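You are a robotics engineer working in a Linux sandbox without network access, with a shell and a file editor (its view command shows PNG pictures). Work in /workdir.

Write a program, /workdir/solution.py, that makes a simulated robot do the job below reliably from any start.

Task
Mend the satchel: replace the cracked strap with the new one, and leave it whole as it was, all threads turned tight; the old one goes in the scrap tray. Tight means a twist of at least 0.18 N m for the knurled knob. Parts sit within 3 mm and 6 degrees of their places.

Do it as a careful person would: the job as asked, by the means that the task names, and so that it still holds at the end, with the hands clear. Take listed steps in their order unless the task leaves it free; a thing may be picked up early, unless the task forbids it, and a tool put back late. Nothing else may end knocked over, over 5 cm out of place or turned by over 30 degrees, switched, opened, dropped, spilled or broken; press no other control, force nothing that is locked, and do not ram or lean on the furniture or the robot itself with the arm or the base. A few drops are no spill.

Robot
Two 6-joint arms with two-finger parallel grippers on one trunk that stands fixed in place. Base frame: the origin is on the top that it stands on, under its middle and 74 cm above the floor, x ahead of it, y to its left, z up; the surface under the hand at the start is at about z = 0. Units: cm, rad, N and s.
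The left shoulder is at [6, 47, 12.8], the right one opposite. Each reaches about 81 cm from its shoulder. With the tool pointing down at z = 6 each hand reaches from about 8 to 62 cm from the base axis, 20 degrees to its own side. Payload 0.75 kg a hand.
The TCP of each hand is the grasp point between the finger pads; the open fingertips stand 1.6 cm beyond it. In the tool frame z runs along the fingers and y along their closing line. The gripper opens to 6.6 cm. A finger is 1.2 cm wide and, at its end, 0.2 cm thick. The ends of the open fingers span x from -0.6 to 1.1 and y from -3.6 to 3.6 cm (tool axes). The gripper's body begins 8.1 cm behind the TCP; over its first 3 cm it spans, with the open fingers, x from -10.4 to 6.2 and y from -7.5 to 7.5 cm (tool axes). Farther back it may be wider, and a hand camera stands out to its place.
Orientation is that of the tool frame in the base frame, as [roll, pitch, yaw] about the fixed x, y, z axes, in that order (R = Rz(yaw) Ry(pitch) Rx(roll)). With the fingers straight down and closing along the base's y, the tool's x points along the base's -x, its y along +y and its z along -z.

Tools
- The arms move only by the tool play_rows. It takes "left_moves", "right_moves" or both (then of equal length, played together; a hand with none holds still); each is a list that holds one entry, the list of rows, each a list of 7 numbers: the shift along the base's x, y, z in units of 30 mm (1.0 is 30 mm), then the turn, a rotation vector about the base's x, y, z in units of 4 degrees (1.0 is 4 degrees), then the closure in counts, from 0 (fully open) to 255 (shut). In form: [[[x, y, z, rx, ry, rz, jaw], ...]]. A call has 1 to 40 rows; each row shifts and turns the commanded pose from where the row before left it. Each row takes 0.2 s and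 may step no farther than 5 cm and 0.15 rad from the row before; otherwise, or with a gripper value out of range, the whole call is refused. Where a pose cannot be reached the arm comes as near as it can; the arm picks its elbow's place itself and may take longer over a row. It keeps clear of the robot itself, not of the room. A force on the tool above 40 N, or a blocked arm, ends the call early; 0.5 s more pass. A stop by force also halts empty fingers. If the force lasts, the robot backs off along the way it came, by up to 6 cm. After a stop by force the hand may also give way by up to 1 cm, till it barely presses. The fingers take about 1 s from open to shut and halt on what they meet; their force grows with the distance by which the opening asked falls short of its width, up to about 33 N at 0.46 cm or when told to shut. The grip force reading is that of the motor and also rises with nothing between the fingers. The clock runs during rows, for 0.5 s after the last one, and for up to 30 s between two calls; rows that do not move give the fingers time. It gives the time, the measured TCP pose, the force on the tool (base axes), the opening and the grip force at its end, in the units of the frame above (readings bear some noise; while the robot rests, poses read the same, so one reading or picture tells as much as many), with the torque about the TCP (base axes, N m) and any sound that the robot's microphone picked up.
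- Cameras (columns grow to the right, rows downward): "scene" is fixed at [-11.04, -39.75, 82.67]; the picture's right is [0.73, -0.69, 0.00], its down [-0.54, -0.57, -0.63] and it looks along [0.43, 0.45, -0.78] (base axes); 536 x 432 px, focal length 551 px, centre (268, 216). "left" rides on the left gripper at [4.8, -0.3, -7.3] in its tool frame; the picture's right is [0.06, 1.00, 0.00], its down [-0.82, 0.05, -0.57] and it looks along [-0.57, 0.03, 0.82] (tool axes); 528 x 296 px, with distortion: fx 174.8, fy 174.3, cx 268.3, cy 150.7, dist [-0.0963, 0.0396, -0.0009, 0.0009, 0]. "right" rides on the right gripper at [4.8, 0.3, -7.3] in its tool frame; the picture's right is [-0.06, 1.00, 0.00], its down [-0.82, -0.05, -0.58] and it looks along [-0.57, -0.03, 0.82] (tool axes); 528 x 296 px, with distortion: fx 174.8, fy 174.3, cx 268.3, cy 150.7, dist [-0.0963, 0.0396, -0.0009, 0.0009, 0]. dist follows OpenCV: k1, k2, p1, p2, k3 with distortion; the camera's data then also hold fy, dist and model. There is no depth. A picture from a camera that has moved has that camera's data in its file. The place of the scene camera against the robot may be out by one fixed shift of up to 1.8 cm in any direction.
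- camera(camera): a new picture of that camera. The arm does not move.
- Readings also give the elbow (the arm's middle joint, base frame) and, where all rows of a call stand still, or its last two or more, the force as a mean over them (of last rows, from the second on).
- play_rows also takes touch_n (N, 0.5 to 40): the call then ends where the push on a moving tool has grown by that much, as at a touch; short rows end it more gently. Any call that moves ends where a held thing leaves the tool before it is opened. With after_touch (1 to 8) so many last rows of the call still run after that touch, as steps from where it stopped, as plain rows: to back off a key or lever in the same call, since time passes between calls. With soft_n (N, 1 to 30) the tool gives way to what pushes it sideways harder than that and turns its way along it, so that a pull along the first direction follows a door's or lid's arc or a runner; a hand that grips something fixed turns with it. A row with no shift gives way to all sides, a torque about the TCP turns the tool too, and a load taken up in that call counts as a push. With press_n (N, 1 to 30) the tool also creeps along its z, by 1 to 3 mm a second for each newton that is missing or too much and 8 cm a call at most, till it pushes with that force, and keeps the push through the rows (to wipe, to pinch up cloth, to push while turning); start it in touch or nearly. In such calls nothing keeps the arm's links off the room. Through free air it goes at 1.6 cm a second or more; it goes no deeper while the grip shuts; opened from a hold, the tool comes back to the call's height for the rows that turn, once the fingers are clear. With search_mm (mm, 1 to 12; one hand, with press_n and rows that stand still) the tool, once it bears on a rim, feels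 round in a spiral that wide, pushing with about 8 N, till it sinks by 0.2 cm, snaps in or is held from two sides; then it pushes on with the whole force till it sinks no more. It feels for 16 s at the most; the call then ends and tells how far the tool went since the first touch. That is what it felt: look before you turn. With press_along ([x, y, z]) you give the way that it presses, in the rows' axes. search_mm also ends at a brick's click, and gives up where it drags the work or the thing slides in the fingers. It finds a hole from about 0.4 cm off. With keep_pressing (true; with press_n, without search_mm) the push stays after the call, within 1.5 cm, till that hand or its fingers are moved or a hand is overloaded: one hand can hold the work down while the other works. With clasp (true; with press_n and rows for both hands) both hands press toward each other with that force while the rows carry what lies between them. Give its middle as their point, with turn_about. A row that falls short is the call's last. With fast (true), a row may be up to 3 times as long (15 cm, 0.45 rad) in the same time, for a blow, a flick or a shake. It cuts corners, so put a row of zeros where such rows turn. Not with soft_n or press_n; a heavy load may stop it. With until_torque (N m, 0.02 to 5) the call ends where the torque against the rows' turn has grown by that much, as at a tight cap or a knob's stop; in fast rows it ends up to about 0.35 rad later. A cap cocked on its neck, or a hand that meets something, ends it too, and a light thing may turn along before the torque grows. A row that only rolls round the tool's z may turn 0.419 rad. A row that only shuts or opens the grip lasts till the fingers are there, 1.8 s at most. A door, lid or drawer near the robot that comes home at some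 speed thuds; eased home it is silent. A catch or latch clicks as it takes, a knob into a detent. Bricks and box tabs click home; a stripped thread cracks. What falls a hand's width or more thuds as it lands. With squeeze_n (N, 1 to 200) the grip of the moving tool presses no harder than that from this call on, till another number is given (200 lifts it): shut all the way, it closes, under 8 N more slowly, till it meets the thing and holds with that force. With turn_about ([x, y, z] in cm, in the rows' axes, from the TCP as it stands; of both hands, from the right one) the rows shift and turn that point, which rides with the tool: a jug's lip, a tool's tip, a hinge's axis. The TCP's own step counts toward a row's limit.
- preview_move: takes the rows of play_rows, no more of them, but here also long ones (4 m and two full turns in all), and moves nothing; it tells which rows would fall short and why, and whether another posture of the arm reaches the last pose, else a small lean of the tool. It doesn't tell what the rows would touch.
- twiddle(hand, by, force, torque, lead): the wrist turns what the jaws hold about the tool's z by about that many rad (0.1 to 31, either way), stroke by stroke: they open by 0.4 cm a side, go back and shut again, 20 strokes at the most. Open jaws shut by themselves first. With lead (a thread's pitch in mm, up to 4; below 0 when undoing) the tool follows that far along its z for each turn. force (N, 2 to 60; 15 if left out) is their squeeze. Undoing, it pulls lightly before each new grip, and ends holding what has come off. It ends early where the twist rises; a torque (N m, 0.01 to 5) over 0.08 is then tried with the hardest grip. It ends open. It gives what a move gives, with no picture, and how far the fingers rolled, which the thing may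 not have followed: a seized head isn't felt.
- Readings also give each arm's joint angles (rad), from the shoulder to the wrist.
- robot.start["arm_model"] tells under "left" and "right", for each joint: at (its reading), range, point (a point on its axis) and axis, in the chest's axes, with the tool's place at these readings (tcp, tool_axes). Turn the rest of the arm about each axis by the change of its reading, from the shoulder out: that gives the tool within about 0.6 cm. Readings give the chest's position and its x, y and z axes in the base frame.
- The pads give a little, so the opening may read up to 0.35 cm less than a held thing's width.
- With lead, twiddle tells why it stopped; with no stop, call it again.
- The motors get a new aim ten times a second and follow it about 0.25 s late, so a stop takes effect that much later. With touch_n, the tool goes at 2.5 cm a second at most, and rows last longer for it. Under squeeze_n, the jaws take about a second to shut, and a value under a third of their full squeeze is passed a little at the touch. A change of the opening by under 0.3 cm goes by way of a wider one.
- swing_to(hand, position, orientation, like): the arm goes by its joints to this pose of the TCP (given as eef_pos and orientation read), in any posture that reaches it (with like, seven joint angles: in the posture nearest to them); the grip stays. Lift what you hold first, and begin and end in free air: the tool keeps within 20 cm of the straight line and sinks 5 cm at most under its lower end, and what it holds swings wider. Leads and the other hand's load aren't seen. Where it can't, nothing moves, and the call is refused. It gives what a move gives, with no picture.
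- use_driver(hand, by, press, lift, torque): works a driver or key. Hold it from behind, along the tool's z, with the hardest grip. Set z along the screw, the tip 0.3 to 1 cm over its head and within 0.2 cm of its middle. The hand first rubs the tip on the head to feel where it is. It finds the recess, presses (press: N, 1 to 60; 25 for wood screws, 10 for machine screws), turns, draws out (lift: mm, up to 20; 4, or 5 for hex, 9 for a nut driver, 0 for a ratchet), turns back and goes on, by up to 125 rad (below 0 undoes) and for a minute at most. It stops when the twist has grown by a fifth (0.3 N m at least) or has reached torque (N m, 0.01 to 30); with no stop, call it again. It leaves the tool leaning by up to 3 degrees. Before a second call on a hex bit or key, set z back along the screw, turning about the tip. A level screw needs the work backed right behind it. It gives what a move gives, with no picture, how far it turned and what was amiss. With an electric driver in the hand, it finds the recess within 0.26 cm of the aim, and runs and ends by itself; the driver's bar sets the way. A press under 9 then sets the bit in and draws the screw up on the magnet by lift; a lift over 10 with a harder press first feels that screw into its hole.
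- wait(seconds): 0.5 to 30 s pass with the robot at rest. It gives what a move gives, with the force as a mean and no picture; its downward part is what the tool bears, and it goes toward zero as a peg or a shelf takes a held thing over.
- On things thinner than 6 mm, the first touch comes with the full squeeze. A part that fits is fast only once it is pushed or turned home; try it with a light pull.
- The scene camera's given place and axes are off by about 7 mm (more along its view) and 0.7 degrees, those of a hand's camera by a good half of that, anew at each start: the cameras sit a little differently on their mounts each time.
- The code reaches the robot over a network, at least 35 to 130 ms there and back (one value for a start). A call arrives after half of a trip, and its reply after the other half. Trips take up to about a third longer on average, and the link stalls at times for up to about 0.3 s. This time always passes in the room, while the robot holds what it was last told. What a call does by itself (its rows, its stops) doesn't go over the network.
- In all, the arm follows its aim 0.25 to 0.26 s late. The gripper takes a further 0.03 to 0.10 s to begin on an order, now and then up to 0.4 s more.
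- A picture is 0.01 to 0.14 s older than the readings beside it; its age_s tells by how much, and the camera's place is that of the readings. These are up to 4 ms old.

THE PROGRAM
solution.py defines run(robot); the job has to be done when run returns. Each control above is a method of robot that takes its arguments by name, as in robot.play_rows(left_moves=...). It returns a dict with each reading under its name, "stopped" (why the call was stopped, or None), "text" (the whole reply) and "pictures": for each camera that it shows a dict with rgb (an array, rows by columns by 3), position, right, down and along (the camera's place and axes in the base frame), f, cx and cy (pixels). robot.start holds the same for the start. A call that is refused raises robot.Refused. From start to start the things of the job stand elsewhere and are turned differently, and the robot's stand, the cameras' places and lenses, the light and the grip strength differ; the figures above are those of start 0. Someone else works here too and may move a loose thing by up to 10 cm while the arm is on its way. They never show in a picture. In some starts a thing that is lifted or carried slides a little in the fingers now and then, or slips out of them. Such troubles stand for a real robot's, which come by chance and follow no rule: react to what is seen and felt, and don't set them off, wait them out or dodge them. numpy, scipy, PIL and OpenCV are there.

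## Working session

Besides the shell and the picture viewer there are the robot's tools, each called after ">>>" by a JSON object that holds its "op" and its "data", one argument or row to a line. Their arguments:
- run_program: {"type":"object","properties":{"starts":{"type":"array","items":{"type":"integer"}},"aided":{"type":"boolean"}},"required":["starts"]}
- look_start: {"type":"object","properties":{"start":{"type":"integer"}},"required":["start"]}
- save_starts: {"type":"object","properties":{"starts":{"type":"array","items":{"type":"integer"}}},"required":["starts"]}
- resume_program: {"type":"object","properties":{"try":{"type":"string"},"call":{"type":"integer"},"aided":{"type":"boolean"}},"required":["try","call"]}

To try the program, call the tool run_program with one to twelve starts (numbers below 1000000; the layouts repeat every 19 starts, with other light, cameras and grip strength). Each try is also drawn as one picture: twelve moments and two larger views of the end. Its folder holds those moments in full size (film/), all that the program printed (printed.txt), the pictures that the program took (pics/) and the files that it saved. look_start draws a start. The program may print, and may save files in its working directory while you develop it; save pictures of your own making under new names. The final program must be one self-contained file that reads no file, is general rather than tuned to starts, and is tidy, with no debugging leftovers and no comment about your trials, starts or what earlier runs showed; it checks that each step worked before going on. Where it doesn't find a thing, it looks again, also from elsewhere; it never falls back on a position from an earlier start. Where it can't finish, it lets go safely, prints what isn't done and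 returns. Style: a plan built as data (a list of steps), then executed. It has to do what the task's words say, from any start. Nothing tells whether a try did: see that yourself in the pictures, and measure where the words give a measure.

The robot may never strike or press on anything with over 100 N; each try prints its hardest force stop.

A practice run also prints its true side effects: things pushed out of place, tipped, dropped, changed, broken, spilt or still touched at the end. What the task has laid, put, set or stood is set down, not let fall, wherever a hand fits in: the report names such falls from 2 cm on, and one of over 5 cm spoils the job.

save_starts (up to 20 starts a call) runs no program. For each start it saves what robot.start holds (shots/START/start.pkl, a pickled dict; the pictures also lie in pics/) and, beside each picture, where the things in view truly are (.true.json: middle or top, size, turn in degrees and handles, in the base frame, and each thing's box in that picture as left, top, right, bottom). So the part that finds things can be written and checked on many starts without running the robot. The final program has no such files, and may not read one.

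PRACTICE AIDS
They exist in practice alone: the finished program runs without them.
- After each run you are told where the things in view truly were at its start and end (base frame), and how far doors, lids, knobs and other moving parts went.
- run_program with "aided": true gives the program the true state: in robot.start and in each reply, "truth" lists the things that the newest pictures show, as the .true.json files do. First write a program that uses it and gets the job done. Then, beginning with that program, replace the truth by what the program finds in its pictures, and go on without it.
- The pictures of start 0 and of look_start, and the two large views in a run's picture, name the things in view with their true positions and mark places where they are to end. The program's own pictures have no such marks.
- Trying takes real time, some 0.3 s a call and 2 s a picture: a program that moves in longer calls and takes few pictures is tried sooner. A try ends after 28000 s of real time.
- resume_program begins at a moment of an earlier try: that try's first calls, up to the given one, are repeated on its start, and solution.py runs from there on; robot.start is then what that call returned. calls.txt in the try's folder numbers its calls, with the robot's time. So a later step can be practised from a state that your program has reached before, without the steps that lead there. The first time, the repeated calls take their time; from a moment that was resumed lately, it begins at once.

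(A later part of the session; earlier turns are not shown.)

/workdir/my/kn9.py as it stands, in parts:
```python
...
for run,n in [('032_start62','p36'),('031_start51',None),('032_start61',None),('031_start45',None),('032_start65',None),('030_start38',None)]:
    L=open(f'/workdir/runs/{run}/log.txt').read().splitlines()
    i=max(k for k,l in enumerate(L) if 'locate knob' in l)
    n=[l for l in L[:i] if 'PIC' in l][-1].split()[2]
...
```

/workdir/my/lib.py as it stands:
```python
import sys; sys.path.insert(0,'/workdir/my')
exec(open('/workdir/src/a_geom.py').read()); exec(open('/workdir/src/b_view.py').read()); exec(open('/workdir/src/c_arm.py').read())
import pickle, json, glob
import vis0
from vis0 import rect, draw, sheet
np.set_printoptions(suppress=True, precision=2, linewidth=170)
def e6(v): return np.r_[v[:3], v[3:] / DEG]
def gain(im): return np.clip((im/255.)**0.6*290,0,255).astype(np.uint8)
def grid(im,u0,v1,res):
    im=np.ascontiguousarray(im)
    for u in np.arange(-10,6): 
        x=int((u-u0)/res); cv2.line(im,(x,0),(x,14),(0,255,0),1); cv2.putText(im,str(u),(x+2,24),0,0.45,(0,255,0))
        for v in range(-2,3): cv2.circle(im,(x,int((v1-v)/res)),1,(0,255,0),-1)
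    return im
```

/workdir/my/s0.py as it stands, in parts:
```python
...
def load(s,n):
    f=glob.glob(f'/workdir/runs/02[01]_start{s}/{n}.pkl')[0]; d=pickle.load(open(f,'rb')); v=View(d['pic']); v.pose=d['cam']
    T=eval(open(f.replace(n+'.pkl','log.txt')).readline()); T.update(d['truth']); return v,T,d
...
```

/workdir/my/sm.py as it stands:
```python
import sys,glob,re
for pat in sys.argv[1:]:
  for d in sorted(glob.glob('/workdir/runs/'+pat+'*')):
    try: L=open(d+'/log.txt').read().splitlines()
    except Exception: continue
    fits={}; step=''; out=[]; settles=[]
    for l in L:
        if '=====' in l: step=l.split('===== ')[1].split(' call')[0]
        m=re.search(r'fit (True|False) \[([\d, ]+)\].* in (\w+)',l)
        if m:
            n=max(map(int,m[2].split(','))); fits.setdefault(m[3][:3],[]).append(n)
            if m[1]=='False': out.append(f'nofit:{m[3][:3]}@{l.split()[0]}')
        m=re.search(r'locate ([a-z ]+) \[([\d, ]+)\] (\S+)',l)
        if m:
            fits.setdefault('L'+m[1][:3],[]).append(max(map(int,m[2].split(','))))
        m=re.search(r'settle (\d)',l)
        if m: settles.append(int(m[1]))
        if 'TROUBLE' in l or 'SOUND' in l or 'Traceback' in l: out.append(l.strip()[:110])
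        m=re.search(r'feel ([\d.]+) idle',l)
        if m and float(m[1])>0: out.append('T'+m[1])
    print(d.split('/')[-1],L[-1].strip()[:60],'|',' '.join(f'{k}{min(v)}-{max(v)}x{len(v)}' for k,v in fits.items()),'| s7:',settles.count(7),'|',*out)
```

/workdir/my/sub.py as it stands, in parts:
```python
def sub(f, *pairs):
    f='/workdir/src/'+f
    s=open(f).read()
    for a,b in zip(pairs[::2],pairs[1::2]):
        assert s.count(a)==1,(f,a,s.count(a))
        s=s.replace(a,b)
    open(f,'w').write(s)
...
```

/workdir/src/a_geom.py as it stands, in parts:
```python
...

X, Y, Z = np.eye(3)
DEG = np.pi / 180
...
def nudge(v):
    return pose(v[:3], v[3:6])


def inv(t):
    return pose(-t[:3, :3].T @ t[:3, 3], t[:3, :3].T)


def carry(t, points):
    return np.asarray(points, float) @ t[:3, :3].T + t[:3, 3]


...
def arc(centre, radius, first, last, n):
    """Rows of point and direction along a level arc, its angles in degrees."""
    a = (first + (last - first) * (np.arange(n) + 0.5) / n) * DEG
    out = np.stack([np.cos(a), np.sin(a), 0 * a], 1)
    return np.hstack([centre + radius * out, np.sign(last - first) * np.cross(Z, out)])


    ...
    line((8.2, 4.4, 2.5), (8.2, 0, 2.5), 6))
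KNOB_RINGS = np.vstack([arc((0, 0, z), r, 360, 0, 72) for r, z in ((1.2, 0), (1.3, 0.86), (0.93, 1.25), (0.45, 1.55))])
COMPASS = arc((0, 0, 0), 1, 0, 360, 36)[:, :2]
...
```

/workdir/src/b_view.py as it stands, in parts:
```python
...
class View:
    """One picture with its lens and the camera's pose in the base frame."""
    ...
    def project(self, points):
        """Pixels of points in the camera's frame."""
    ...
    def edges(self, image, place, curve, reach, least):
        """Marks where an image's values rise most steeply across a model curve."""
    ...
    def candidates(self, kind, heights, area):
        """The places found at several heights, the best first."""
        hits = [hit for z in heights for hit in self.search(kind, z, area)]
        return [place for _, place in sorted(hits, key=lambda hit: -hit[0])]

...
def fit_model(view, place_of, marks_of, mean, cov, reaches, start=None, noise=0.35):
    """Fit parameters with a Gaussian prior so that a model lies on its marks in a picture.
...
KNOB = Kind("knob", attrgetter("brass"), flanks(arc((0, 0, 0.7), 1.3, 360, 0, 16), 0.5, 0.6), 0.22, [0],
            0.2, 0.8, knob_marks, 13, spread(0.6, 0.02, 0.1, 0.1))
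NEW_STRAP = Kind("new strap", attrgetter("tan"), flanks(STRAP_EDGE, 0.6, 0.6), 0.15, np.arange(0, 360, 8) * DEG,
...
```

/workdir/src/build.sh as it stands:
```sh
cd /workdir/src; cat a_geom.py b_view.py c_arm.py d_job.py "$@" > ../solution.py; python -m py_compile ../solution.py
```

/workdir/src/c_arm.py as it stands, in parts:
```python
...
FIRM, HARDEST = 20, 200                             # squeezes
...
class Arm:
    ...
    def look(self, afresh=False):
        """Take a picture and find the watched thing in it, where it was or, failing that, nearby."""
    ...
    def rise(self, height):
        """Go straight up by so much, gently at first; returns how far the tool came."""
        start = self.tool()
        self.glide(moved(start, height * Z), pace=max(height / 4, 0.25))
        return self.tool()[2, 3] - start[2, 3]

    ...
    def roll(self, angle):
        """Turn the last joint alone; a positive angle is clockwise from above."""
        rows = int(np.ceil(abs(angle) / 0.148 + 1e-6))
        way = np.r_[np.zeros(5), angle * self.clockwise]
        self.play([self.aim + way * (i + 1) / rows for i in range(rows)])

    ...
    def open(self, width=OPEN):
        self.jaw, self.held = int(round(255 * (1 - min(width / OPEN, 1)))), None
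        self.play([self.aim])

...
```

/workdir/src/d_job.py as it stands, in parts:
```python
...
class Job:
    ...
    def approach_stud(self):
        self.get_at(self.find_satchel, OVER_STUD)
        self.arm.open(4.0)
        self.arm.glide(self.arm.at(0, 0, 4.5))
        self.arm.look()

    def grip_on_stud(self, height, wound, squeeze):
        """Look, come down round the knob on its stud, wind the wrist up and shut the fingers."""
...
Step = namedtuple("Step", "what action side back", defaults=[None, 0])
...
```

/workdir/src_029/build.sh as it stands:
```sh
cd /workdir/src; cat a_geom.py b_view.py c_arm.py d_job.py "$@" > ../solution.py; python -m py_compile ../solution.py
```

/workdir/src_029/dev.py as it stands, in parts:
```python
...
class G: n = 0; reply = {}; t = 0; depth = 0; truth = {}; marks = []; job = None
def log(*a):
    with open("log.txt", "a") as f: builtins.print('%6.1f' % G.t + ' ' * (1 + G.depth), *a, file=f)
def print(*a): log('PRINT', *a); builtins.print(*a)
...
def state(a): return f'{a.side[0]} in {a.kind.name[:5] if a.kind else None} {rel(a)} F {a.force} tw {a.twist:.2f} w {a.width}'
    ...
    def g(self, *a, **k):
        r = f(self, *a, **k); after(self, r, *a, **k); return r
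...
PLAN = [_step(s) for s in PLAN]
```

View /tmp/m.png

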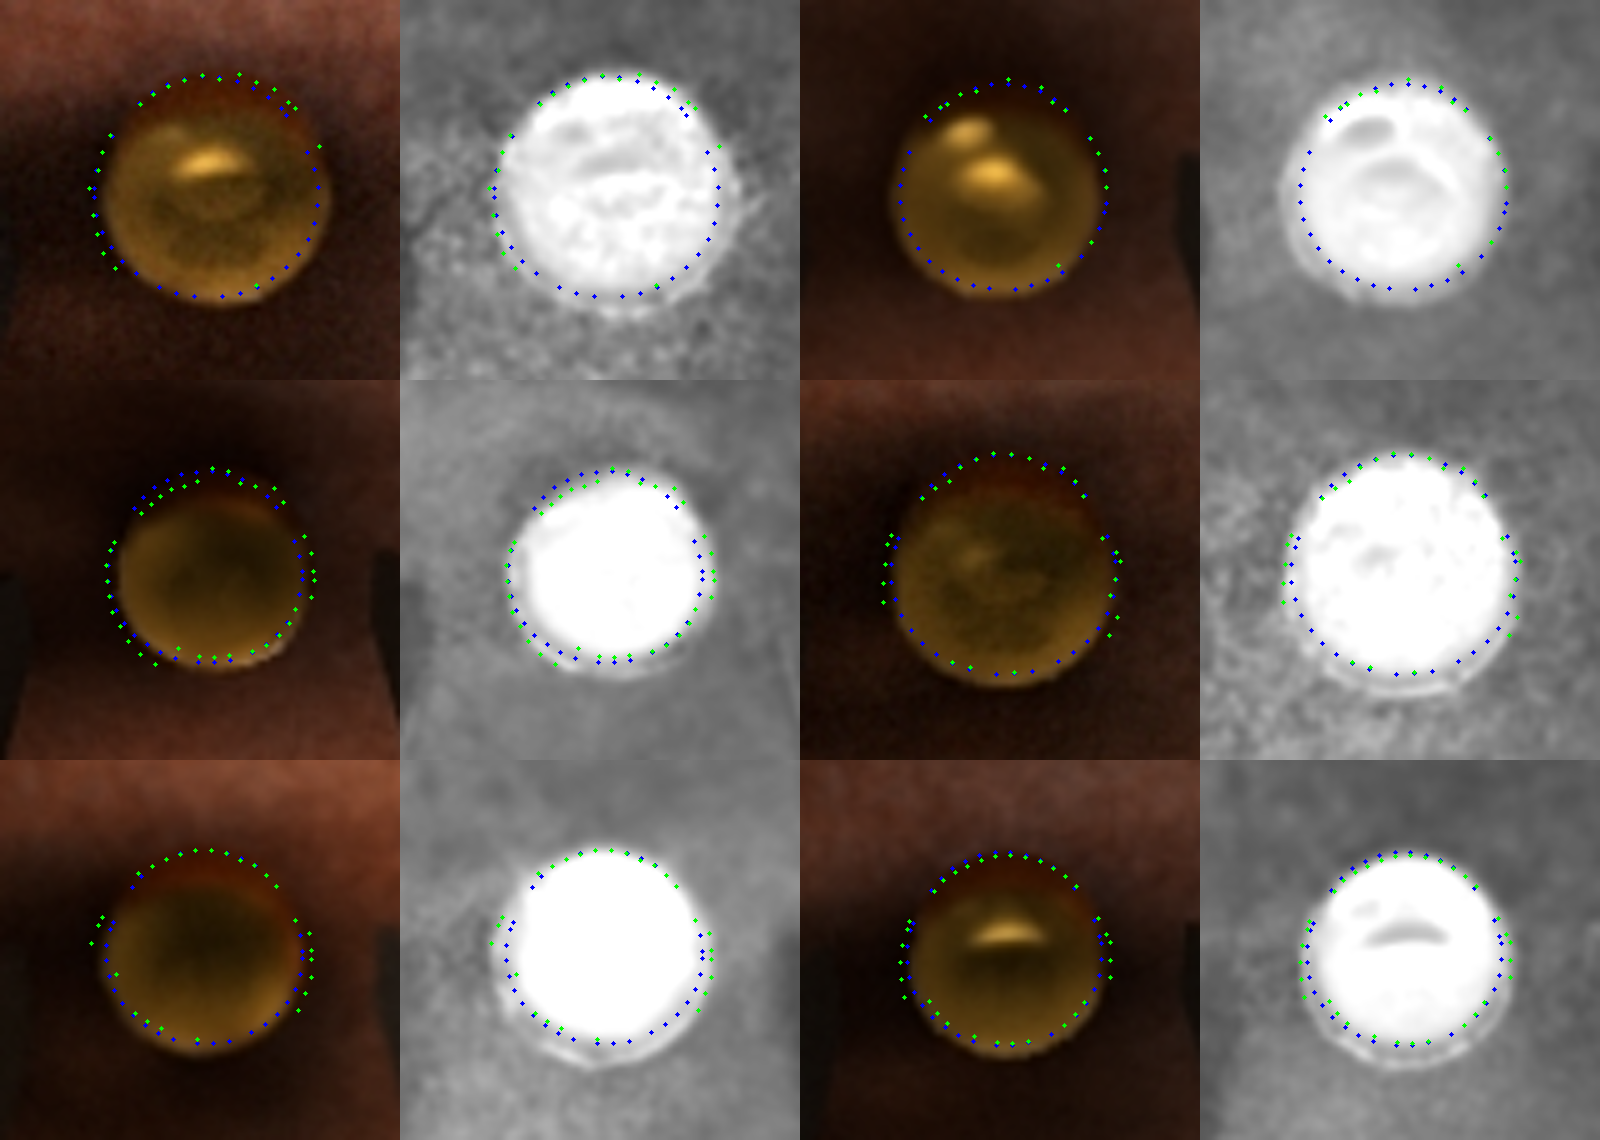

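```bash
cd /workdir; cat > my/kn10.py <<'E'
from lib import *
import itertools
S=[]
for dd in sorted(glob.glob('/workdir/runs/0[23][0-9]_*')):
    if dd.split('/')[-1]<'028': continue
    try: L=open(dd+'/log.txt').read().splitlines()
    except Exception: continue
    seen=set()
    for i,l in enumerate(L):
        if 'locate knob' in l:
            n=[l for l in L[:i] if 'PIC' in l][-1].split()[2]
            if n in seen: continue
            seen.add(n)
            d=pickle.load(open(f'{dd}/{n}.pkl','rb')); v=View(d['pic']); v.pose=d['cam']
            t=d['tool'][:3,3]; g=v.candidates(KNOB,[6],((t[0]-3,t[0]+3),(t[1]-3,t[1]+3)))
            if g: S.append((v,inv(v.pose)@g[0],t[2]<10.5))
print(len(S))
def score(rings):
    R=np.vstack([arc((0,0,z),r,360,0,72) for r,z in rings])
    def mk(view,place,reach):
        rim=np.unique((view.project(carry(place,R[:,:3]))@COMPASS.T).argmax(0))
        return view.edges(view.brass,place,R[rim],reach,0.1)
    out=[]
    for v,base,close in S:
        x,_,m=fit_model(v,lambda u:base@nudge(u),mk,np.zeros(6),np.diag(KNOB.sd**2),(5,3,3,2))
        out.append(len(m))
    out=np.array(out); c=np.array([s[2] for s in S])
    return out[c],out[~c]
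def show(r):
    a,b=score(r); print(r,'close',a.min(),np.percentile(a,10),a.mean().round(1),'far',b.min(),np.percentile(b,10),b.mean().round(1),flush=True)
show(((1.2, 0), (1.3, 0.86), (0.93, 1.25), (0.45, 1.55)))
for r0,r1,r2,r3 in [(1.2,1.38,1.05,.6),(1.2,1.42,1.1,.65),(1.25,1.42,1.1,.65),(1.2,1.42,1.2,.65),(1.2,1.46,1.2,.75),(1.15,1.42,1.1,.65),(1.2,1.42,1.1,.8)]:
    show(((r0,0),(r1,.86),(r2,1.25),(r3,1.55)))
E
cd my; time python kn10.py
```

```text
105
((1.2, 0), (1.3, 0.86), (0.93, 1.25), (0.45, 1.55)) close 12 14.0 20.2 far 14 17.0 21.7
((1.2, 0), (1.38, 0.86), (1.05, 1.25), (0.6, 1.55)) close 11 17.0 19.7 far 17 20.0 23.8
((1.2, 0), (1.42, 0.86), (1.1, 1.25), (0.65, 1.55)) close 12 17.0 21.3 far 18 20.8 25.1
((1.25, 0), (1.42, 0.86), (1.1, 1.25), (0.65, 1.55)) close 15 16.5 22.3 far 17 21.0 25.9
((1.2, 0), (1.42, 0.86), (1.2, 1.25), (0.65, 1.55)) close 13 15.5 20.9 far 18 20.0 25.0
((1.2, 0), (1.46, 0.86), (1.2, 1.25), (0.75, 1.55)) close 14 16.5 19.9 far 14 18.0 24.0
((1.15, 0), (1.42, 0.86), (1.1, 1.25), (0.65, 1.55)) close 12 16.0 20.1 far 17 20.8 24.3
((1.2, 0), (1.42, 0.86), (1.1, 1.25), (0.8, 1.55)) close 12 17.0 21.3 far 18 20.8 25.1
real	0m5.760s
user	0m5.310s
sys	0m0.458s
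```

```bash
cd /workdir; python - <<'E'
exec(open('/workdir/my/sub.py').read())
sub('a_geom.py','for r, z in ((1.2, 0), (1.3, 0.86), (0.93, 1.25), (0.45, 1.55))])','for r, z in ((1.25, 0), (1.42, 0.86), (1.1, 1.25), (0.65, 1.55))])',
'KNOB_RINGS = np.vstack([arc((0, 0, z), r, 360, 0, 72) for','KNOB_RINGS = np.vstack([arc(z * Z, r, 360, 0, 72) for',
'X, Y, Z = np.eye(3)','Z = np.array([0.0, 0.0, 1.0])')
sub('b_view.py','knob_marks, 13,','knob_marks, 12,')
E
cd src; sh build.sh dev.py; grep -n "KNOB_RINGS =" a_geom.py | awk '{print length}'
```

```text
120
```

>>> {"op": "run_program", "data": {
  "starts": [69,70,71,72,73,74,75,76,77],
  "aided": true
}}

```text
start 69: the program ran to its end; ended at 866 s after 547 calls; force stops 0; side effects: none; picture: runs/033_start69/film.png
truly, at the start (base frame, cm): leather satchel middle [22.7, -0.7, 3.6], turned -115.0 degrees; new strap middle [19.9, -33.9, 1.1], turned 128.0 degrees; knurled knob middle [20.0, 0.6, 7.2], turned -115.0 degrees; cracked strap middle [17.6, 1.7, 6.6], turned -115.0 degrees; scrap tray top [38.1, 27.1, 0.4], turned -62.0 degrees; scrap tray middle [38.1, 27.1, 1.3], turned -62.0 degrees; strap rest middle [23.8, -26.2, 0.9], turned -114.0 degrees; leaflet middle [55.9, -9.0, 13.3], turned -82.0 degrees
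truly, at the end (base frame, cm): leather satchel middle [22.3, -1.4, 3.6], turned -114.0 degrees; new strap middle [17.1, 0.9, 6.6], turned -114.0 degrees; knurled knob middle [19.6, -0.2, 7.2], turned 170.0 degrees; cracked strap middle [38.3, 27.0, 1.0], turned -62.0 degrees; scrap tray top [38.1, 27.1, 0.4], turned -62.0 degrees; scrap tray middle [38.1, 27.1, 1.3], turned -62.0 degrees; strap rest middle [23.8, -26.2, 0.9], turned -114.0 degrees; leaflet middle [55.9, -9.0, 13.3], turned -82.0 degrees; leaflet middle [34.9, 70.5, 13.3], turned -90.0 degrees
The satchel is mended.

start 70: the program ran to its end; ended at 845 s after 550 calls; force stops 0; side effects: none; picture: runs/033_start70/film.png
truly, at the start (base frame, cm): leather satchel middle [26.5, 1.6, 3.6], turned -71.0 degrees; new strap middle [32.4, -28.2, 1.0], turned 158.0 degrees; knurled knob middle [23.7, 0.6, 7.2], turned -71.0 degrees; cracked strap middle [21.2, -0.3, 6.6], turned -71.0 degrees; scrap tray top [32.3, 27.8, 0.4], turned -67.0 degrees; strap rest middle [23.4, -24.3, 0.9], turned -100.0 degrees; scrap tray middle [32.3, 27.8, 1.3], turned -67.0 degrees; leaflet middle [63.0, -3.9, 13.3], turned -90.0 degrees
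truly, at the end (base frame, cm): leather satchel middle [26.2, 0.8, 3.6], turned -70.0 degrees; new strap middle [21.0, -1.1, 6.6], turned -71.0 degrees; knurled knob middle [23.4, -0.2, 7.2], turned -100.0 degrees; cracked strap middle [32.4, 27.7, 1.0], turned -67.0 degrees; scrap tray top [32.3, 27.8, 0.4], turned -67.0 degrees; scrap tray middle [32.3, 27.8, 1.3], turned -67.0 degrees; strap rest middle [23.4, -24.3, 0.9], turned -100.0 degrees; leaflet middle [63.0, -3.9, 13.3], turned -90.0 degrees; leaflet middle [39.9, 70.5, 13.3], turned -90.0 degrees
The satchel is mended.

start 71: the program ran to its end; ended at 733 s after 497 calls; force stops 0; side effects: none; picture: runs/033_start71/film.png
truly, at the start (base frame, cm): leather satchel middle [24.2, -0.8, 3.6], turned -75.0 degrees; new strap middle [36.5, -32.4, 0.6], turned -76.0 degrees; knurled knob middle [21.3, -1.6, 7.2], turned -75.0 degrees; cracked strap middle [18.8, -2.2, 6.6], turned -75.0 degrees; scrap tray top [43.4, 27.5, 0.4], turned -75.0 degrees; strap rest middle [38.2, -25.5, 0.9], turned -85.0 degrees; leaflet middle [60.7, -5.4, 13.3], turned -84.0 degrees; scrap tray middle [43.4, 27.5, 1.3], turned -75.0 degrees
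truly, at the end (base frame, cm): leather satchel middle [23.8, -1.7, 3.6], turned -74.0 degrees; new strap middle [18.3, -3.3, 6.6], turned -74.0 degrees; knurled knob middle [20.9, -2.5, 7.2], turned -110.0 degrees; cracked strap middle [43.6, 27.4, 1.0], turned -75.0 degrees; scrap tray top [43.4, 27.5, 0.4], turned -75.0 degrees; strap rest middle [38.2, -25.5, 0.9], turned -85.0 degrees; scrap tray middle [43.4, 27.5, 1.3], turned -75.0 degrees; leaflet middle [60.7, -5.4, 13.3], turned -84.0 degrees; leaflet middle [39.9, 70.5, 13.3], turned -90.0 degrees
The satchel is mended.

start 72: the program ran to its end; ended at 749 s after 506 calls; force stops 0; side effects: none; picture: runs/033_start72/film.png
truly, at the start (base frame, cm): leather satchel middle [28.1, 0.5, 3.6], turned -63.0 degrees; new strap middle [30.6, -30.9, 0.6], turned 81.0 degrees; knurled knob middle [25.4, -0.8, 7.2], turned -63.0 degrees; cracked strap middle [23.1, -2.0, 6.6], turned -63.0 degrees; scrap tray top [38.0, 27.4, 0.4], turned -95.0 degrees; strap rest middle [36.0, -23.0, 0.9], turned -90.0 degrees; scrap tray middle [38.0, 27.4, 1.3], turned -95.0 degrees; leaflet middle [59.4, -2.6, 13.3], turned -82.0 degrees
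truly, at the end (base frame, cm): leather satchel middle [27.8, -0.2, 3.6], turned -63.0 degrees; new strap middle [22.8, -2.6, 6.6], turned -64.0 degrees; knurled knob middle [25.1, -1.5, 7.2], turned -90.0 degrees; cracked strap middle [38.2, 27.2, 1.0], turned -95.0 degrees; scrap tray top [38.0, 27.4, 0.4], turned -95.0 degrees; scrap tray middle [38.0, 27.4, 1.3], turned -95.0 degrees; strap rest middle [36.0, -23.0, 0.9], turned -90.0 degrees; leaflet middle [59.4, -2.6, 13.3], turned -82.0 degrees; leaflet middle [39.9, 70.5, 13.3], turned -90.0 degrees
The satchel is mended.

start 73: the program ran to its end; ended at 839 s after 536 calls; force stops 0; side effects: none; picture: runs/033_start73/film.png
truly, at the start (base frame, cm): leather satchel middle [25.0, -1.4, 3.6], turned -91.0 degrees; new strap middle [26.9, -24.9, 1.4], turned 113.0 degrees; knurled knob middle [22.0, -1.4, 7.2], turned -91.0 degrees; cracked strap middle [19.4, -1.3, 6.6], turned -91.0 degrees; scrap tray top [16.7, 22.5, 0.4], turned -97.0 degrees; strap rest middle [21.9, -21.0, 0.9], turned -90.0 degrees; leaflet middle [53.5, 1.2, 13.3], turned -89.0 degrees; scrap tray middle [16.7, 22.5, 1.3], turned -97.0 degrees
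truly, at the end (base frame, cm): leather satchel middle [24.6, -2.2, 3.6], turned -90.0 degrees; new strap middle [18.9, -2.1, 6.6], turned -91.0 degrees; knurled knob middle [21.6, -2.2, 7.2], turned -139.0 degrees; cracked strap middle [16.8, 21.6, 1.0], turned -96.0 degrees; scrap tray top [16.7, 22.5, 0.4], turned -97.0 degrees; strap rest middle [21.9, -21.0, 0.9], turned -90.0 degrees; scrap tray middle [16.7, 22.5, 1.3], turned -97.0 degrees; leaflet middle [53.5, 1.2, 13.3], turned -89.0 degrees; leaflet middle [29.9, 70.5, 13.3], turned -90.0 degrees
The satchel is mended.

start 74: the program ran to its end; ended at 827 s after 552 calls; force stops 0; side effects: none; picture: runs/033_start74/film.png
truly, at the start (base frame, cm): leather satchel middle [32.9, -8.2, 3.6], turned -86.0 degrees; new strap middle [39.2, -36.5, 1.1], turned -82.0 degrees; knurled knob middle [29.9, -8.4, 7.2], turned -86.0 degrees; cracked strap middle [27.3, -8.6, 6.6], turned -86.0 degrees; scrap tray top [35.2, 14.5, 0.4], turned -96.0 degrees; scrap tray middle [35.2, 14.5, 1.3], turned -96.0 degrees; strap rest middle [44.6, -30.2, 0.9], turned -80.0 degrees; leaflet middle [61.2, -0.8, 13.3], turned -84.0 degrees
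truly, at the end (base frame, cm): leather satchel middle [32.7, -8.5, 3.6], turned -85.0 degrees; new strap middle [27.1, -8.9, 6.6], turned -85.0 degrees; knurled knob middle [29.7, -8.8, 7.2], turned -116.0 degrees; cracked strap middle [35.5, 14.4, 1.0], turned -97.0 degrees; scrap tray top [35.2, 14.5, 0.4], turned -96.0 degrees; strap rest middle [44.6, -30.2, 0.9], turned -80.0 degrees; scrap tray middle [35.2, 14.5, 1.3], turned -96.0 degrees; leaflet middle [39.9, 60.5, 13.3], turned -90.0 degrees; leaflet middle [61.2, -0.8, 13.3], turned -84.0 degrees
The satchel is mended.

start 75: the program ran to its end; ended at 836 s after 532 calls; force stops 0; side effects: none; picture: runs/033_start75/film.png
truly, at the start (base frame, cm): leather satchel middle [35.8, -0.4, 3.6], turned -103.0 degrees; new strap middle [32.5, -32.2, 1.2], turned 137.0 degrees; knurled knob middle [32.9, 0.3, 7.2], turned -103.0 degrees; cracked strap middle [30.3, 0.9, 6.6], turned -103.0 degrees; scrap tray top [47.0, 25.8, 0.4], turned -89.0 degrees; strap rest middle [31.7, -26.6, 0.9], turned -56.0 degrees; scrap tray middle [47.0, 25.8, 1.3], turned -89.0 degrees; leaflet middle [62.7, -3.9, 13.3], turned -92.0 degrees
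truly, at the end (base frame, cm): leather satchel middle [34.7, -1.3, 3.6], turned -102.0 degrees; new strap middle [29.2, -0.2, 6.6], turned -102.0 degrees; knurled knob middle [31.8, -0.7, 7.2], turned -178.0 degrees; cracked strap middle [47.2, 25.8, 1.0], turned -89.0 degrees; scrap tray top [47.0, 25.8, 0.4], turned -89.0 degrees; strap rest middle [31.7, -26.6, 0.9], turned -56.0 degrees; scrap tray middle [47.0, 25.8, 1.3], turned -89.0 degrees; leaflet middle [62.7, -3.9, 13.3], turned -92.0 degrees; leaflet middle [39.9, 70.5, 13.3], turned -90.0 degrees
The satchel is mended.

start 76: the program ran to its end; ended at 865 s after 547 calls; force stops 0; side effects: none; picture: runs/033_start76/film.png
truly, at the start (base frame, cm): leather satchel middle [35.8, -0.3, 3.6], turned -89.0 degrees; new strap middle [19.0, -7.1, 0.6], turned -171.0 degrees; knurled knob middle [32.8, -0.3, 7.2], turned -89.0 degrees; cracked strap middle [30.2, -0.4, 6.6], turned -89.0 degrees; scrap tray top [29.6, 22.6, 0.4], turned -107.0 degrees; scrap tray middle [29.6, 22.6, 1.3], turned -107.0 degrees; leaflet middle [59.7, -7.9, 13.3], turned -90.0 degrees; strap rest middle [31.0, -28.0, 0.9], turned -90.0 degrees
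truly, at the end (base frame, cm): leather satchel middle [34.8, -1.3, 3.6], turned -88.0 degrees; new strap middle [29.2, -1.5, 6.6], turned -88.0 degrees; knurled knob middle [31.8, -1.4, 7.2], turned -139.0 degrees; cracked strap middle [29.7, 22.3, 1.0], turned -107.0 degrees; scrap tray top [29.6, 22.6, 0.4], turned -107.0 degrees; strap rest middle [31.0, -28.0, 0.9], turned -90.0 degrees; scrap tray middle [29.6, 22.6, 1.3], turned -107.0 degrees; leaflet middle [59.7, -7.9, 13.3], turned -90.0 degrees; leaflet middle [34.9, 65.5, 13.3], turned -90.0 degrees
The satchel is mended.

start 77: the program ran to its end; ended at 776 s after 514 calls; force stops 0; side effects: none; picture: runs/033_start77/film.png
truly, at the start (base frame, cm): leather satchel middle [23.0, -5.1, 3.6], turned -104.0 degrees; new strap middle [26.7, -38.7, 0.6], turned -115.0 degrees; knurled knob middle [20.1, -4.4, 7.2], turned -104.0 degrees; cracked strap middle [17.5, -3.8, 6.6], turned -104.0 degrees; scrap tray top [21.9, 21.8, 0.4], turned -75.0 degrees; strap rest middle [24.8, -31.0, 0.9], turned -108.0 degrees; leaflet middle [53.0, 0.8, 13.3], turned -90.0 degrees; scrap tray middle [21.9, 21.8, 1.3], turned -75.0 degrees
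truly, at the end (base frame, cm): leather satchel middle [22.6, -5.6, 3.6], turned -104.0 degrees; new strap middle [17.2, -4.2, 6.6], turned -104.0 degrees; knurled knob middle [19.7, -4.9, 7.2], turned -176.0 degrees; cracked strap middle [21.8, 21.5, 1.0], turned -75.0 degrees; scrap tray top [21.9, 21.8, 0.4], turned -75.0 degrees; strap rest middle [24.8, -30.9, 0.9], turned -108.0 degrees; scrap tray middle [21.9, 21.8, 1.3], turned -75.0 degrees; leaflet middle [29.9, 65.5, 13.3], turned -90.0 degrees; leaflet middle [53.0, 0.8, 13.3], turned -90.0 degrees
The satchel is mended.
```

```bash
cd /workdir; python my/sm.py 033 | cut -c1-300; cut -c1-250 runs/033_start73/log.txt | awk '/bring the cracked/{f=1} /pick up the new/{f=0} f'; grep -h "feel 0\.[0-9]* " runs/033_*/log.txt | sed 's/.*idle//; s/ r in.*//' | awk '{s=""; for(i=(NF>16?NF-15:2);i<=NF;i++) s=s" "$i; print $1":"s}'
```

```text
033_start69 866.0  PRINT The satchel is mended. | scr34-51x3 sat67-110x37 Lkno16-27x3 Lcra67-67x1 new39-47x3 Lnew54-54x4 | s7: 0 | T0.21 T0.22 T0.25 T0.23
033_start70 845.3  PRINT The satchel is mended. | scr37-53x3 sat70-120x35 Lkno14-17x3 Lcra67-67x1 new45-47x3 Lnew54-54x4 | s7: 2 | T0.09 T0.18 T0.3
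033_start71 733.0  PRINT The satchel is mended. | scr36-53x3 sat69-115x33 Lkno28-29x3 Lcra67-67x1 new52-52x3 Lnew52-54x4 | s7: 0 | T0.32
033_start72 748.9  PRINT The satchel is mended. | scr42-52x3 sat62-117x33 Lkno21-31x3 Lcra67-67x1 new45-49x3 Lnew53-54x4 | s7: 0 | T0.3
033_start73 839.1  PRINT The satchel is mended. | scr39-52x3 sat68-125x33 Lkno27-27x3 Lcra68-68x1 new49-51x3 Lnew52-54x4 | s7: 4 | T0.33
033_start74 826.6  PRINT The satchel is mended. | scr39-53x3 sat79-122x36 Lkno23-28x3 cra55-61x3 Lcra66-66x1 new48-49x3 Lnew52-54x4 | s7: 0 | T0.31
033_start75 835.8  PRINT The satchel is mended. | scr45-51x3 sat64-108x33 Lkno24-29x3 Lcra66-66x1 new45-47x3 Lnew49-54x4 | s7: 4 | T0.3
033_start76 864.6  PRINT The satchel is mended. | scr33-46x3 sat67-121x33 Lkno25-33x3 Lcra64-64x1 new6-55x5 Lnew50-54x4 | s7: 3 | nofit:new@356.6 nofit:new@375.6 T0.3
033_start77 776.5  PRINT The satchel is mended. | scr38-52x3 sat69-117x33 Lkno19-30x3 Lcra67-67x1 new51-53x3 Lnew53-54x4 | s7: 2 | T0.33
 304.7  ===== bring the cracked strap to the scrap tray call 148
 311.1  PIC p23 crac ([16.6, 19.9, 10.8], -6.0, 0)
 311.1  search scrap tray -0.7483309982819156 [(0.51, 16.3, 23.4, -12.0)]
 311.1  fit True [21, 18, 37, 39] place [16.01 22.92 -0.2   2.46 -0.74 -7.41] l in scrap [ 0.33 -2.44 11.93 -1.85  2.75 90.84] F [ 0.4 -2.6  0. ] tw -0.04 w 3.6
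 311.1  ===== lay the cracked strap in the scrap tray call 151
 325.6  sink True 0.20/1 0.37/1 0.56/0 0.80/1 0.93/4 1.02/9 l in scrap [-0.99 -0.01  2.26 -0.26 -0.13  0.12] F [-1.3  1.6  8.7] tw -0.02 w 3.6
 329.4  rise 3 3.04 l in scrap [-0.93  0.04  5.33 -0.4  -0.27  0.62] F [-0.1 -0.2 -1.2] tw -0.01 w 4.82
 331.0  PIC p24 crac ([16.8, 21.6, 1.0], -96.0, 0)
 331.0  fit True [50] place [ 16.18  23.02  -0.22   2.36  -0.03 -10.16] l in scrap [-3.25 -0.48 12.16  0.04 -0.62  0.25] F [ 0.3  0.2 -1.6] tw 0.02 w 4.82
 331.0  locate cracked strap [68, 68] [ 0.37 -0.85 -0.38  0.12 -2.02  0.13]
0.062: 13 27 .27 .27 .21 .18
0.062: .30 .27 .21
0.062: .30 .32 .25 .20
0.062: .31 .28 .21
0.065: 3 10 11 14 16 21 .11
0.064: 6 4 6 3 4 5 9 7 4 12 17 .20 .22 .23 .26 .15
0.064: .20 .13 .28 .28 .33 .35 .38
0.061: 2 11 4 4 3 4 1 4 14 25 .24 .27 .27 .35 .33 .42
0.052: 7 5 6 6 6 7 3 1 5 6 13 29 .29 .30 .38 .33
0.055: 8 7 4 5 5 4 5 13 18 .21 .24 .27 .27 .31 .36 .40
0.067: 9 6 7 10 9 9 10 9 14 24 .28 .26 .32 .35 .35 .40
0.051: 7 7 7 6 4 4 2 5 15 19 .21 .23 .29 .33 .33 .37
0.062: 6 5 5 6 7 5 10 20 .20 .23 .26 .24 .27 .24 .35 .37
0.054: 6 8 6 5 4 2 11 19 .20 .26 .27 .30 .30 .28 .37 .39
```

```bash
cd /workdir; for s in 69 70; do echo == $s; awk '/turn the knob tight/{f=1} /check the new/{f=0} f' runs/033_start$s/log.txt | grep "grip\|feel\|PIC" | tail -12 | sed 's/feel \([0-9.]*\) idle \([0-9.]*\) [-0-9 ]* \([-0-9]* [-0-9]* \.\)/feel \1 \2 .. \3/' | cut -c1-190; done; for d in runs/03[23]_*; do echo $d $(grep "grip (2.5, 200" $d/log.txt | tail -1 | awk '{print $NF}') $(grep "feel 0\.[0-9]* " $d/log.txt | awk '{print $3}'); done
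```

```text
== 69
 753.4  PIC p45 leat ([22.3, -1.4, 3.6], -114.0, 0) new ([17.1, 0.9, 6.6], -114.0, 0) knur ([19.6, -0.2, 7.2], -164.0, 0)
 766.6  grip (2.5, 200) r in satch [  0.04  -0.02   2.33   0.02  -0.32 -95.15] F [-0.3 -0.3 -0.7] tw -0.03 w 2.52 32.9
 771.9  feel 0.21 idle 0.062 13 27 .27 .27 .21 .18 r in satch [   0.05    0.02    2.33    0.29   -0.23 -126.14] F [-1.2 -1.2  0.6] tw 0.18 w 2.48
 780.8  PIC p46 knur ([19.6, -0.2, 7.2], 172.0, 0)
 792.0  grip (2.5, 200) r in satch [  0.02   0.03   2.33  -0.06   0.05 -95.41] F [-0.8 -0.2 -0.6] tw -0.05 w 2.48 32.7
 794.7  feel 0.22 idle 0.062 .30 .27 .21 r in satch [   0.01   -0.      2.33   -0.03    0.04 -101.19] F [ 0.1 -1.1  0. ] tw 0.21 w 2.48
 803.8  PIC p47
 815.1  grip (2.5, 200) r in satch [  0.04   0.05   2.32   0.12   0.1  -95.22] F [1.8 1.3 0.3] tw -0.05 w 2.48 33.6
 818.4  feel 0.25 idle 0.062 .30 .32 .25 .20 r in satch [   0.02   -0.02    2.32    0.08   -0.12 -103.2 ] F [-0.4 -0.2  1.2] tw 0.20 w 2.48
 827.4  PIC p48 knur ([19.6, -0.1, 7.2], 171.0, 0)
 838.7  grip (2.5, 200) r in satch [  0.03  -0.05   2.31   0.01   0.1  -94.99] F [-1.2  0.4  1. ] tw -0.04 w 2.48 33.2
 841.2  feel 0.23 idle 0.062 .31 .28 .21 r in satch [   0.02   -0.02    2.3     0.26    0.07 -100.71] F [0.9 0.7 3.5] tw 0.21 w 2.48
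== 70
 667.1  PIC p43 leat ([26.3, 1.0, 3.6], -70.0, 0) new ([21.1, -0.9, 6.6], -71.0, 0) knur ([23.5, -0.1, 7.4], -19.0, 0)
 683.0  grip (2.5, 200) r in satch [  -0.     -0.01    2.35   -0.14   -0.18 -140.56] F [-0.4 -0.2 -0.6] tw -0.08 w 2.49 33.4
 709.1  feel 0 idle 0.063 5 8 8 6 5 4 6 5 6 5 9 5 6 7 6 11 6 5 13 5 8 8 6 4 5 10 r in satch [ -0.02  -0.05   2.27  -0.23   0.05 -77.76] F [-0.3 -1.   0.8] tw 0.10 w 2.48
 713.9  PIC p44 leat ([26.3, 0.9, 3.6], -70.0, 0) new ([21.0, -0.9, 6.6], -71.0, 0) knur ([23.4, -0.1, 7.3], 44.0, 0)
 736.0  grip (2.5, 200) r in satch [   0.11    0.09    2.28    0.41    0.25 -140.03] F [1.9 2.8 2.5] tw -0.06 w 2.49 33.0
 762.5  feel 0 idle 0.064 9 7 5 9 6 7 10 7 8 10 7 6 5 5 11 6 8 6 7 6 5 5 7 5 8 4 r in satch [ -0.     0.04   2.21   0.04  -0.05 -77.84] F [1.3 2.8 0. ] tw 0.04 w 2.48
 767.3  PIC p45 new ([21.0, -1.0, 6.6], -71.0, 0) knur ([23.4, -0.2, 7.3], 107.0, 0)
 777.2  grip (2.5, 200) r in satch [  -0.03   -0.05    2.33   -0.06   -0.13 -140.39] F [-1.1 -0.2  0.5] tw -0.05 w 2.51 33.5
 798.6  feel 0.18 0.064 .. 12 17 .20 .22 .23 .26 .15 r in satch [-0.03 -0.08  2.26 -0.07  0.09 14.36] F [-0.3 -0.4  0.1] tw 0.15 w 2.51
 801.8  PIC p46 leat ([26.2, 0.8, 3.6], -70.0, 0) new ([21.0, -1.1, 6.6], -71.0, 0) knur ([23.4, -0.2, 7.2], -94.0, 0)
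 817.7  grip (2.5, 200) r in satch [   0.     -0.      2.27   -0.09    0.03 -140.39] F [-1.3 -1.7 -0.6] tw -0.04 w 2.49 33.0
 823.3  feel 0.3 idle 0.064 .20 .13 .28 .28 .33 .35 .38 r in satch [   0.06    0.03    2.28    0.13    0.08 -154.97] F [0.8 0.1 0.1] tw 0.38 w 2.49
runs/032_start59 32.9 0.32
runs/032_start60 32.8 0.29
runs/032_start61 33.0 0.29
runs/032_start62 33.0 0.31
runs/032_start63 33.0 0.29
runs/032_start64 33.3 0.32
runs/032_start65 32.8 0.29
runs/032_start66 33.3 0.31
runs/032_start67 33.2 0.32
runs/032_start68 33.0 0.32
runs/033_start69 33.2 0.21 0.22 0.25 0.23
runs/033_start70 33.0 0.09 0.18 0.3
runs/033_start71 30.9 0.32
runs/033_start72 33.3 0.3
runs/033_start73 32.6 0.33
runs/033_start74 33.0 0.31
runs/033_start75 33.2 0.3
runs/033_start76 33.1 0.3
runs/033_start77 33.2 0.33
```

```bash
cd /workdir; cat > src/x13.py <<'E'

def probe(job):
    job.approach_stud()
    arm = job.arm
    def trace(name, step, n):
        tr = []
        for i in range(n):
            arm.roll(step); tr.append(int(round(100 * arm.twist)))
        log('PROBE', name, *tr, state(arm))
    job.grip_on_stud(2.15, 1.0, HARDEST)
    trace('break', -0.02, 16)
    arm.open(4.0)
    for h in (2.45, 2.3, 2.15, 2.05, 2.3, 2.15):
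        job.grip_on_stud(h, -1.0, HARDEST)
        trace(h, 0.04, 14)
        arm.open(4.0)
    job.grip_on_stud(2.15, 1.0, HARDEST)
    trace('break', -0.02, 16)
    arm.open(4.0)
    arm.look()
    arm.rise(3)
PLAN.insert(len(PLAN) - 1, Step('probe', probe))
E
cd src; sh build.sh dev.py x13.py
```

```text
(no output)
```

>>> {"op": "run_program", "data": {
  "starts": [69,70],
  "aided": true
}}

```text
start 69: the program ran to its end; ended at 1059 s after 733 calls; force stops 0; side effects: none; picture: runs/034_start69/film.png
truly, at the start (base frame, cm): leather satchel middle [22.7, -0.7, 3.6], turned -115.0 degrees; new strap middle [19.9, -33.9, 1.1], turned 128.0 degrees; knurled knob middle [20.0, 0.6, 7.2], turned -115.0 degrees; cracked strap middle [17.6, 1.7, 6.6], turned -115.0 degrees; scrap tray top [38.1, 27.1, 0.4], turned -62.0 degrees; scrap tray middle [38.1, 27.1, 1.3], turned -62.0 degrees; strap rest middle [23.8, -26.2, 0.9], turned -114.0 degrees; leaflet middle [55.9, -9.0, 13.3], turned -82.0 degrees
truly, at the end (base frame, cm): leather satchel middle [22.0, -1.4, 3.6], turned -118.0 degrees; new strap middle [16.9, 1.2, 6.5], turned -117.0 degrees; knurled knob middle [19.3, 0.0, 7.2], turned 161.0 degrees; cracked strap middle [38.3, 26.9, 1.0], turned -62.0 degrees; scrap tray top [38.1, 27.1, 0.4], turned -62.0 degrees; scrap tray middle [38.1, 27.1, 1.3], turned -62.0 degrees; strap rest middle [23.8, -26.2, 0.9], turned -114.0 degrees; leaflet middle [55.9, -9.0, 13.3], turned -82.0 degrees; leaflet middle [34.9, 70.5, 13.3], turned -90.0 degrees
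The satchel is mended.

start 70: the program ran to its end; ended at 1079 s after 764 calls; force stops 0; side effects: none; picture: runs/034_start70/film.png
truly, at the start (base frame, cm): leather satchel middle [26.5, 1.6, 3.6], turned -71.0 degrees; new strap middle [32.4, -28.2, 1.0], turned 158.0 degrees; knurled knob middle [23.7, 0.6, 7.2], turned -71.0 degrees; cracked strap middle [21.2, -0.3, 6.6], turned -71.0 degrees; scrap tray top [32.3, 27.8, 0.4], turned -67.0 degrees; strap rest middle [23.4, -24.3, 0.9], turned -100.0 degrees; scrap tray middle [32.3, 27.8, 1.3], turned -67.0 degrees; leaflet middle [63.0, -3.9, 13.3], turned -90.0 degrees
truly, at the end (base frame, cm): leather satchel middle [26.2, 1.9, 3.6], turned -76.0 degrees; new strap middle [20.6, 0.6, 6.5], turned -76.0 degrees; knurled knob middle [23.3, 1.2, 7.2], turned -117.0 degrees; cracked strap middle [32.5, 27.7, 1.0], turned -68.0 degrees; scrap tray top [32.3, 27.9, 0.4], turned -67.0 degrees; scrap tray middle [32.3, 27.9, 1.3], turned -67.0 degrees; strap rest middle [23.4, -24.3, 0.9], turned -100.0 degrees; leaflet middle [39.9, 70.5, 13.3], turned -90.0 degrees; leaflet middle [63.0, -3.9, 13.3], turned -90.0 degrees
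Could not pick up the knob: the knob is not where it was.
The satchel is mended.
```

```bash
cd /workdir; for s in 69 70; do echo == $s; grep "feel 0\.[0-9]* " runs/034_start$s/log.txt | cut -c1-40; awk '/check the new/{f=1} f' runs/034_start$s/log.txt | grep "PROBE\|knur\|SOUND\|TROUB" | cut -c1-200; done
```

```text
== 69
 795.6  feel 0.3 idle 0.067 11 23 .15 .1
 813.0  PIC p46 new ([17.1, 0.9, 6.6], -115.0, 0) knur ([19.6, -0.1, 7.2], 172.0, 0)
 850.1  PROBE break -33 -26 -27 -24 -23 -21 -16 -22 -24 -29 -30 -25 -28 -22 -23 -23 r in satch [-0.01 -0.05  2.15  0.28  0.03 56.46] F [0.5 0.6 1.7] tw -0.23 w 2.48
 854.3  PIC p51 new ([17.1, 0.9, 6.6], -114.0, 0) knur ([19.6, -0.1, 7.2], 178.0, 0)
 874.2  PROBE 2.45 17 19 24 21 27 29 34 40 42 40 38 34 28 24 r in satch [ -0.06   0.03   2.41  -0.01  -0.21 122.45] F [ 0.2  0.  -0.1] tw 0.24 w 2.48
 880.0  PIC p52 leat ([22.2, -1.5, 3.6], -115.0, 0) new ([17.1, 0.9, 6.5], -115.0, 0) knur ([19.5, -0.2, 7.2], 168.0, 0)
 906.0  PROBE 2.3 38 25 30 23 21 15 20 22 31 41 35 35 35 29 r in satch [ -0.01   0.03   2.42  -0.1   -0.28 123.09] F [-0.9 -1.4  0.7] tw 0.29 w 2.48
 911.8  PIC p53 new ([17.1, 0.8, 6.5], -115.0, 0) knur ([19.5, -0.2, 7.2], 166.0, 0)
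 937.9  PROBE 2.15 36 35 30 31 25 27 17 20 25 33 39 38 34 29 r in satch [ -0.04  -0.03   2.28  -0.3   -0.16 123.  ] F [ 1.4 -0.7  0.1] tw 0.29 w 2.48
 944.0  PIC p54 leat ([22.2, -1.6, 3.6], -115.0, 0) new ([17.0, 0.8, 6.5], -115.0, 0) knur ([19.5, -0.3, 7.2], 165.0, 0)
 968.0  PROBE 2.05 40 36 40 30 29 24 21 23 23 23 33 40 38 33 r in satch [ -0.1   -0.04   1.98  -0.2   -0.07 123.32] F [0.  0.4 0.2] tw 0.33 w 2.48
 973.8  PIC p55 leat ([22.1, -1.8, 3.6], -116.0, 0) new ([17.0, 0.6, 6.5], -116.0, 0) knur ([19.4, -0.5, 7.2], 163.0, 0)
 997.9  PROBE 2.3 34 44 40 36 37 27 23 24 30 34 34 7 14 8 r in satch [  0.07  -0.18   2.33  -0.32   0.36 123.04] F [-0.6 -3.   2.4] tw 0.08 w 2.34
1004.0  PIC p56 leat ([21.9, -1.4, 3.6], -117.0, 0) new ([16.9, 1.2, 6.5], -117.0, 0) knur ([19.3, 0.0, 7.2], 160.0, 0)
1026.0  PROBE 2.15 31 37 38 44 33 31 28 24 19 14 24 27 31 40 r in satch [ -0.04  -0.01   2.26  -0.05  -0.33 126.25] F [ 0.5 -0.8  0.8] tw 0.40 w 2.48
1031.8  PIC p57 leat ([21.9, -1.4, 3.6], -118.0, 0) new ([16.9, 1.1, 6.5], -118.0, 0) knur ([19.3, 0.0, 7.2], 159.0, 0)
1050.5  PROBE break -41 -41 -45 -46 -42 -33 -37 -38 -33 -16 -16 -18 -20 -21 -24 -27 r in satch [-0.17 -0.26  2.23 -0.39  0.18 60.28] F [-1.5 -4.4 -0.3] tw -0.27 w 2.48
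1051.6  PIC p58 leat ([22.0, -1.4, 3.6], -118.0, 0) new ([16.9, 1.2, 6.5], -117.0, 0) knur ([19.3, 0.0, 7.2], 161.0, 0)
== 70
 820.4  feel 0.3 idle 0.066 2 7 6 4 8 3 
 827.8  PIC p49 leat ([26.2, 1.0, 3.6], -71.0, 0) new ([20.9, -0.9, 6.6], -71.0, 0) knur ([23.4, 0.0, 7.2], -105.0, 0)
 865.4  PROBE break -8 -19 -21 -18 -27 -31 -36 -34 -29 -28 -22 -24 -23 -22 -21 -18 r in satch [ 0.    0.    2.13  0.3   0.28 11.61] F [-1.2 -0.4 -2.9] tw -0.18 w 2.48
 868.5  PIC p54 knur ([23.4, 0.0, 7.2], -93.0, 0)
 894.9  PROBE 2.45 21 21 16 25 24 25 34 32 35 36 38 42 37 31 r in satch [ 0.02 -0.02  2.56 -0.07  0.01 77.69] F [-0.3  1.4  0.7] tw 0.31 w 2.49
 899.8  PIC p55 new ([20.9, -0.9, 6.5], -71.0, 0) knur ([23.4, 0.0, 7.2], -107.0, 0)
 928.1  PROBE 2.3 39 40 40 34 19 24 19 29 32 30 37 19 21 20 r in satch [ 0.03 -0.34  2.23 -0.35  0.39 77.08] F [-0.4 -1.2  3. ] tw 0.20 w 2.25
 933.1  PIC p56 leat ([26.3, 1.5, 3.6], -72.0, 0) new ([20.8, -0.3, 6.5], -72.0, 0) knur ([23.4, 0.5, 7.2], -109.0, 0)
 957.6  PROBE 2.15 34 39 41 39 36 28 26 23 15 21 28 33 38 42 r in satch [ 0.04  0.13  2.26 -0.1  -0.09 79.15] F [0.9 1.6 1.4] tw 0.42 w 2.48
 962.4  PIC p57 leat ([26.2, 1.5, 3.6], -72.0, 0) knur ([23.4, 0.5, 7.2], -111.0, 0)
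 985.1  PROBE 2.05 29 37 38 41 40 37 17 20 31 28 30 34 24 55 r in satch [-0.04 -0.08  1.99 -0.19 -0.19 79.38] F [ 0.2 -2.6 -0.8] tw 0.55 w 2.37
 989.9  PIC p58 leat ([26.2, 1.8, 3.6], -75.0, 0) new ([20.7, 0.4, 6.5], -75.0, 0) knur ([23.3, 1.1, 7.2], -116.0, 0)
1016.2  PROBE 2.3 21 22 26 36 39 44 39 34 39 17 23 28 25 34 r in satch [ 0.06 -0.2   2.28 -0.19  0.3  82.66] F [1.4 0.5 4. ] tw 0.34 w 2.48
1021.0  PIC p59 leat ([26.2, 2.1, 3.6], -76.0, 0) new ([20.7, 0.7, 6.5], -76.0, 0) knur ([23.3, 1.3, 7.2], -118.0, 0)
1044.0  PROBE 2.15 23 27 23 31 35 36 45 38 36 31 30 24 15 19 r in satch [-0.03  0.14  2.08  0.28 -0.23 83.38] F [1.7 2.5 0.3] tw 0.19 w 2.51
1048.8  PIC p60 leat ([26.2, 2.0, 3.6], -76.0, 0) new ([20.7, 0.6, 6.5], -76.0, 0) knur ([23.3, 1.3, 7.2], -119.0, 0)
1070.3  PROBE break -34 -31 -33 -26 -25 -28 -22 -22 -15 -14 -19 -19 -22 -29 -29 -34 r in satch [ 0.11 -0.06  2.27  0.05  0.07 17.38] F [0.4 1.3 1. ] tw -0.34 w 2.49
1071.3  PIC p61 leat ([26.2, 1.9, 3.6], -76.0, 0) new ([20.6, 0.6, 6.5], -76.0, 0) knur ([23.3, 1.2, 7.2], -117.0, 0)
```

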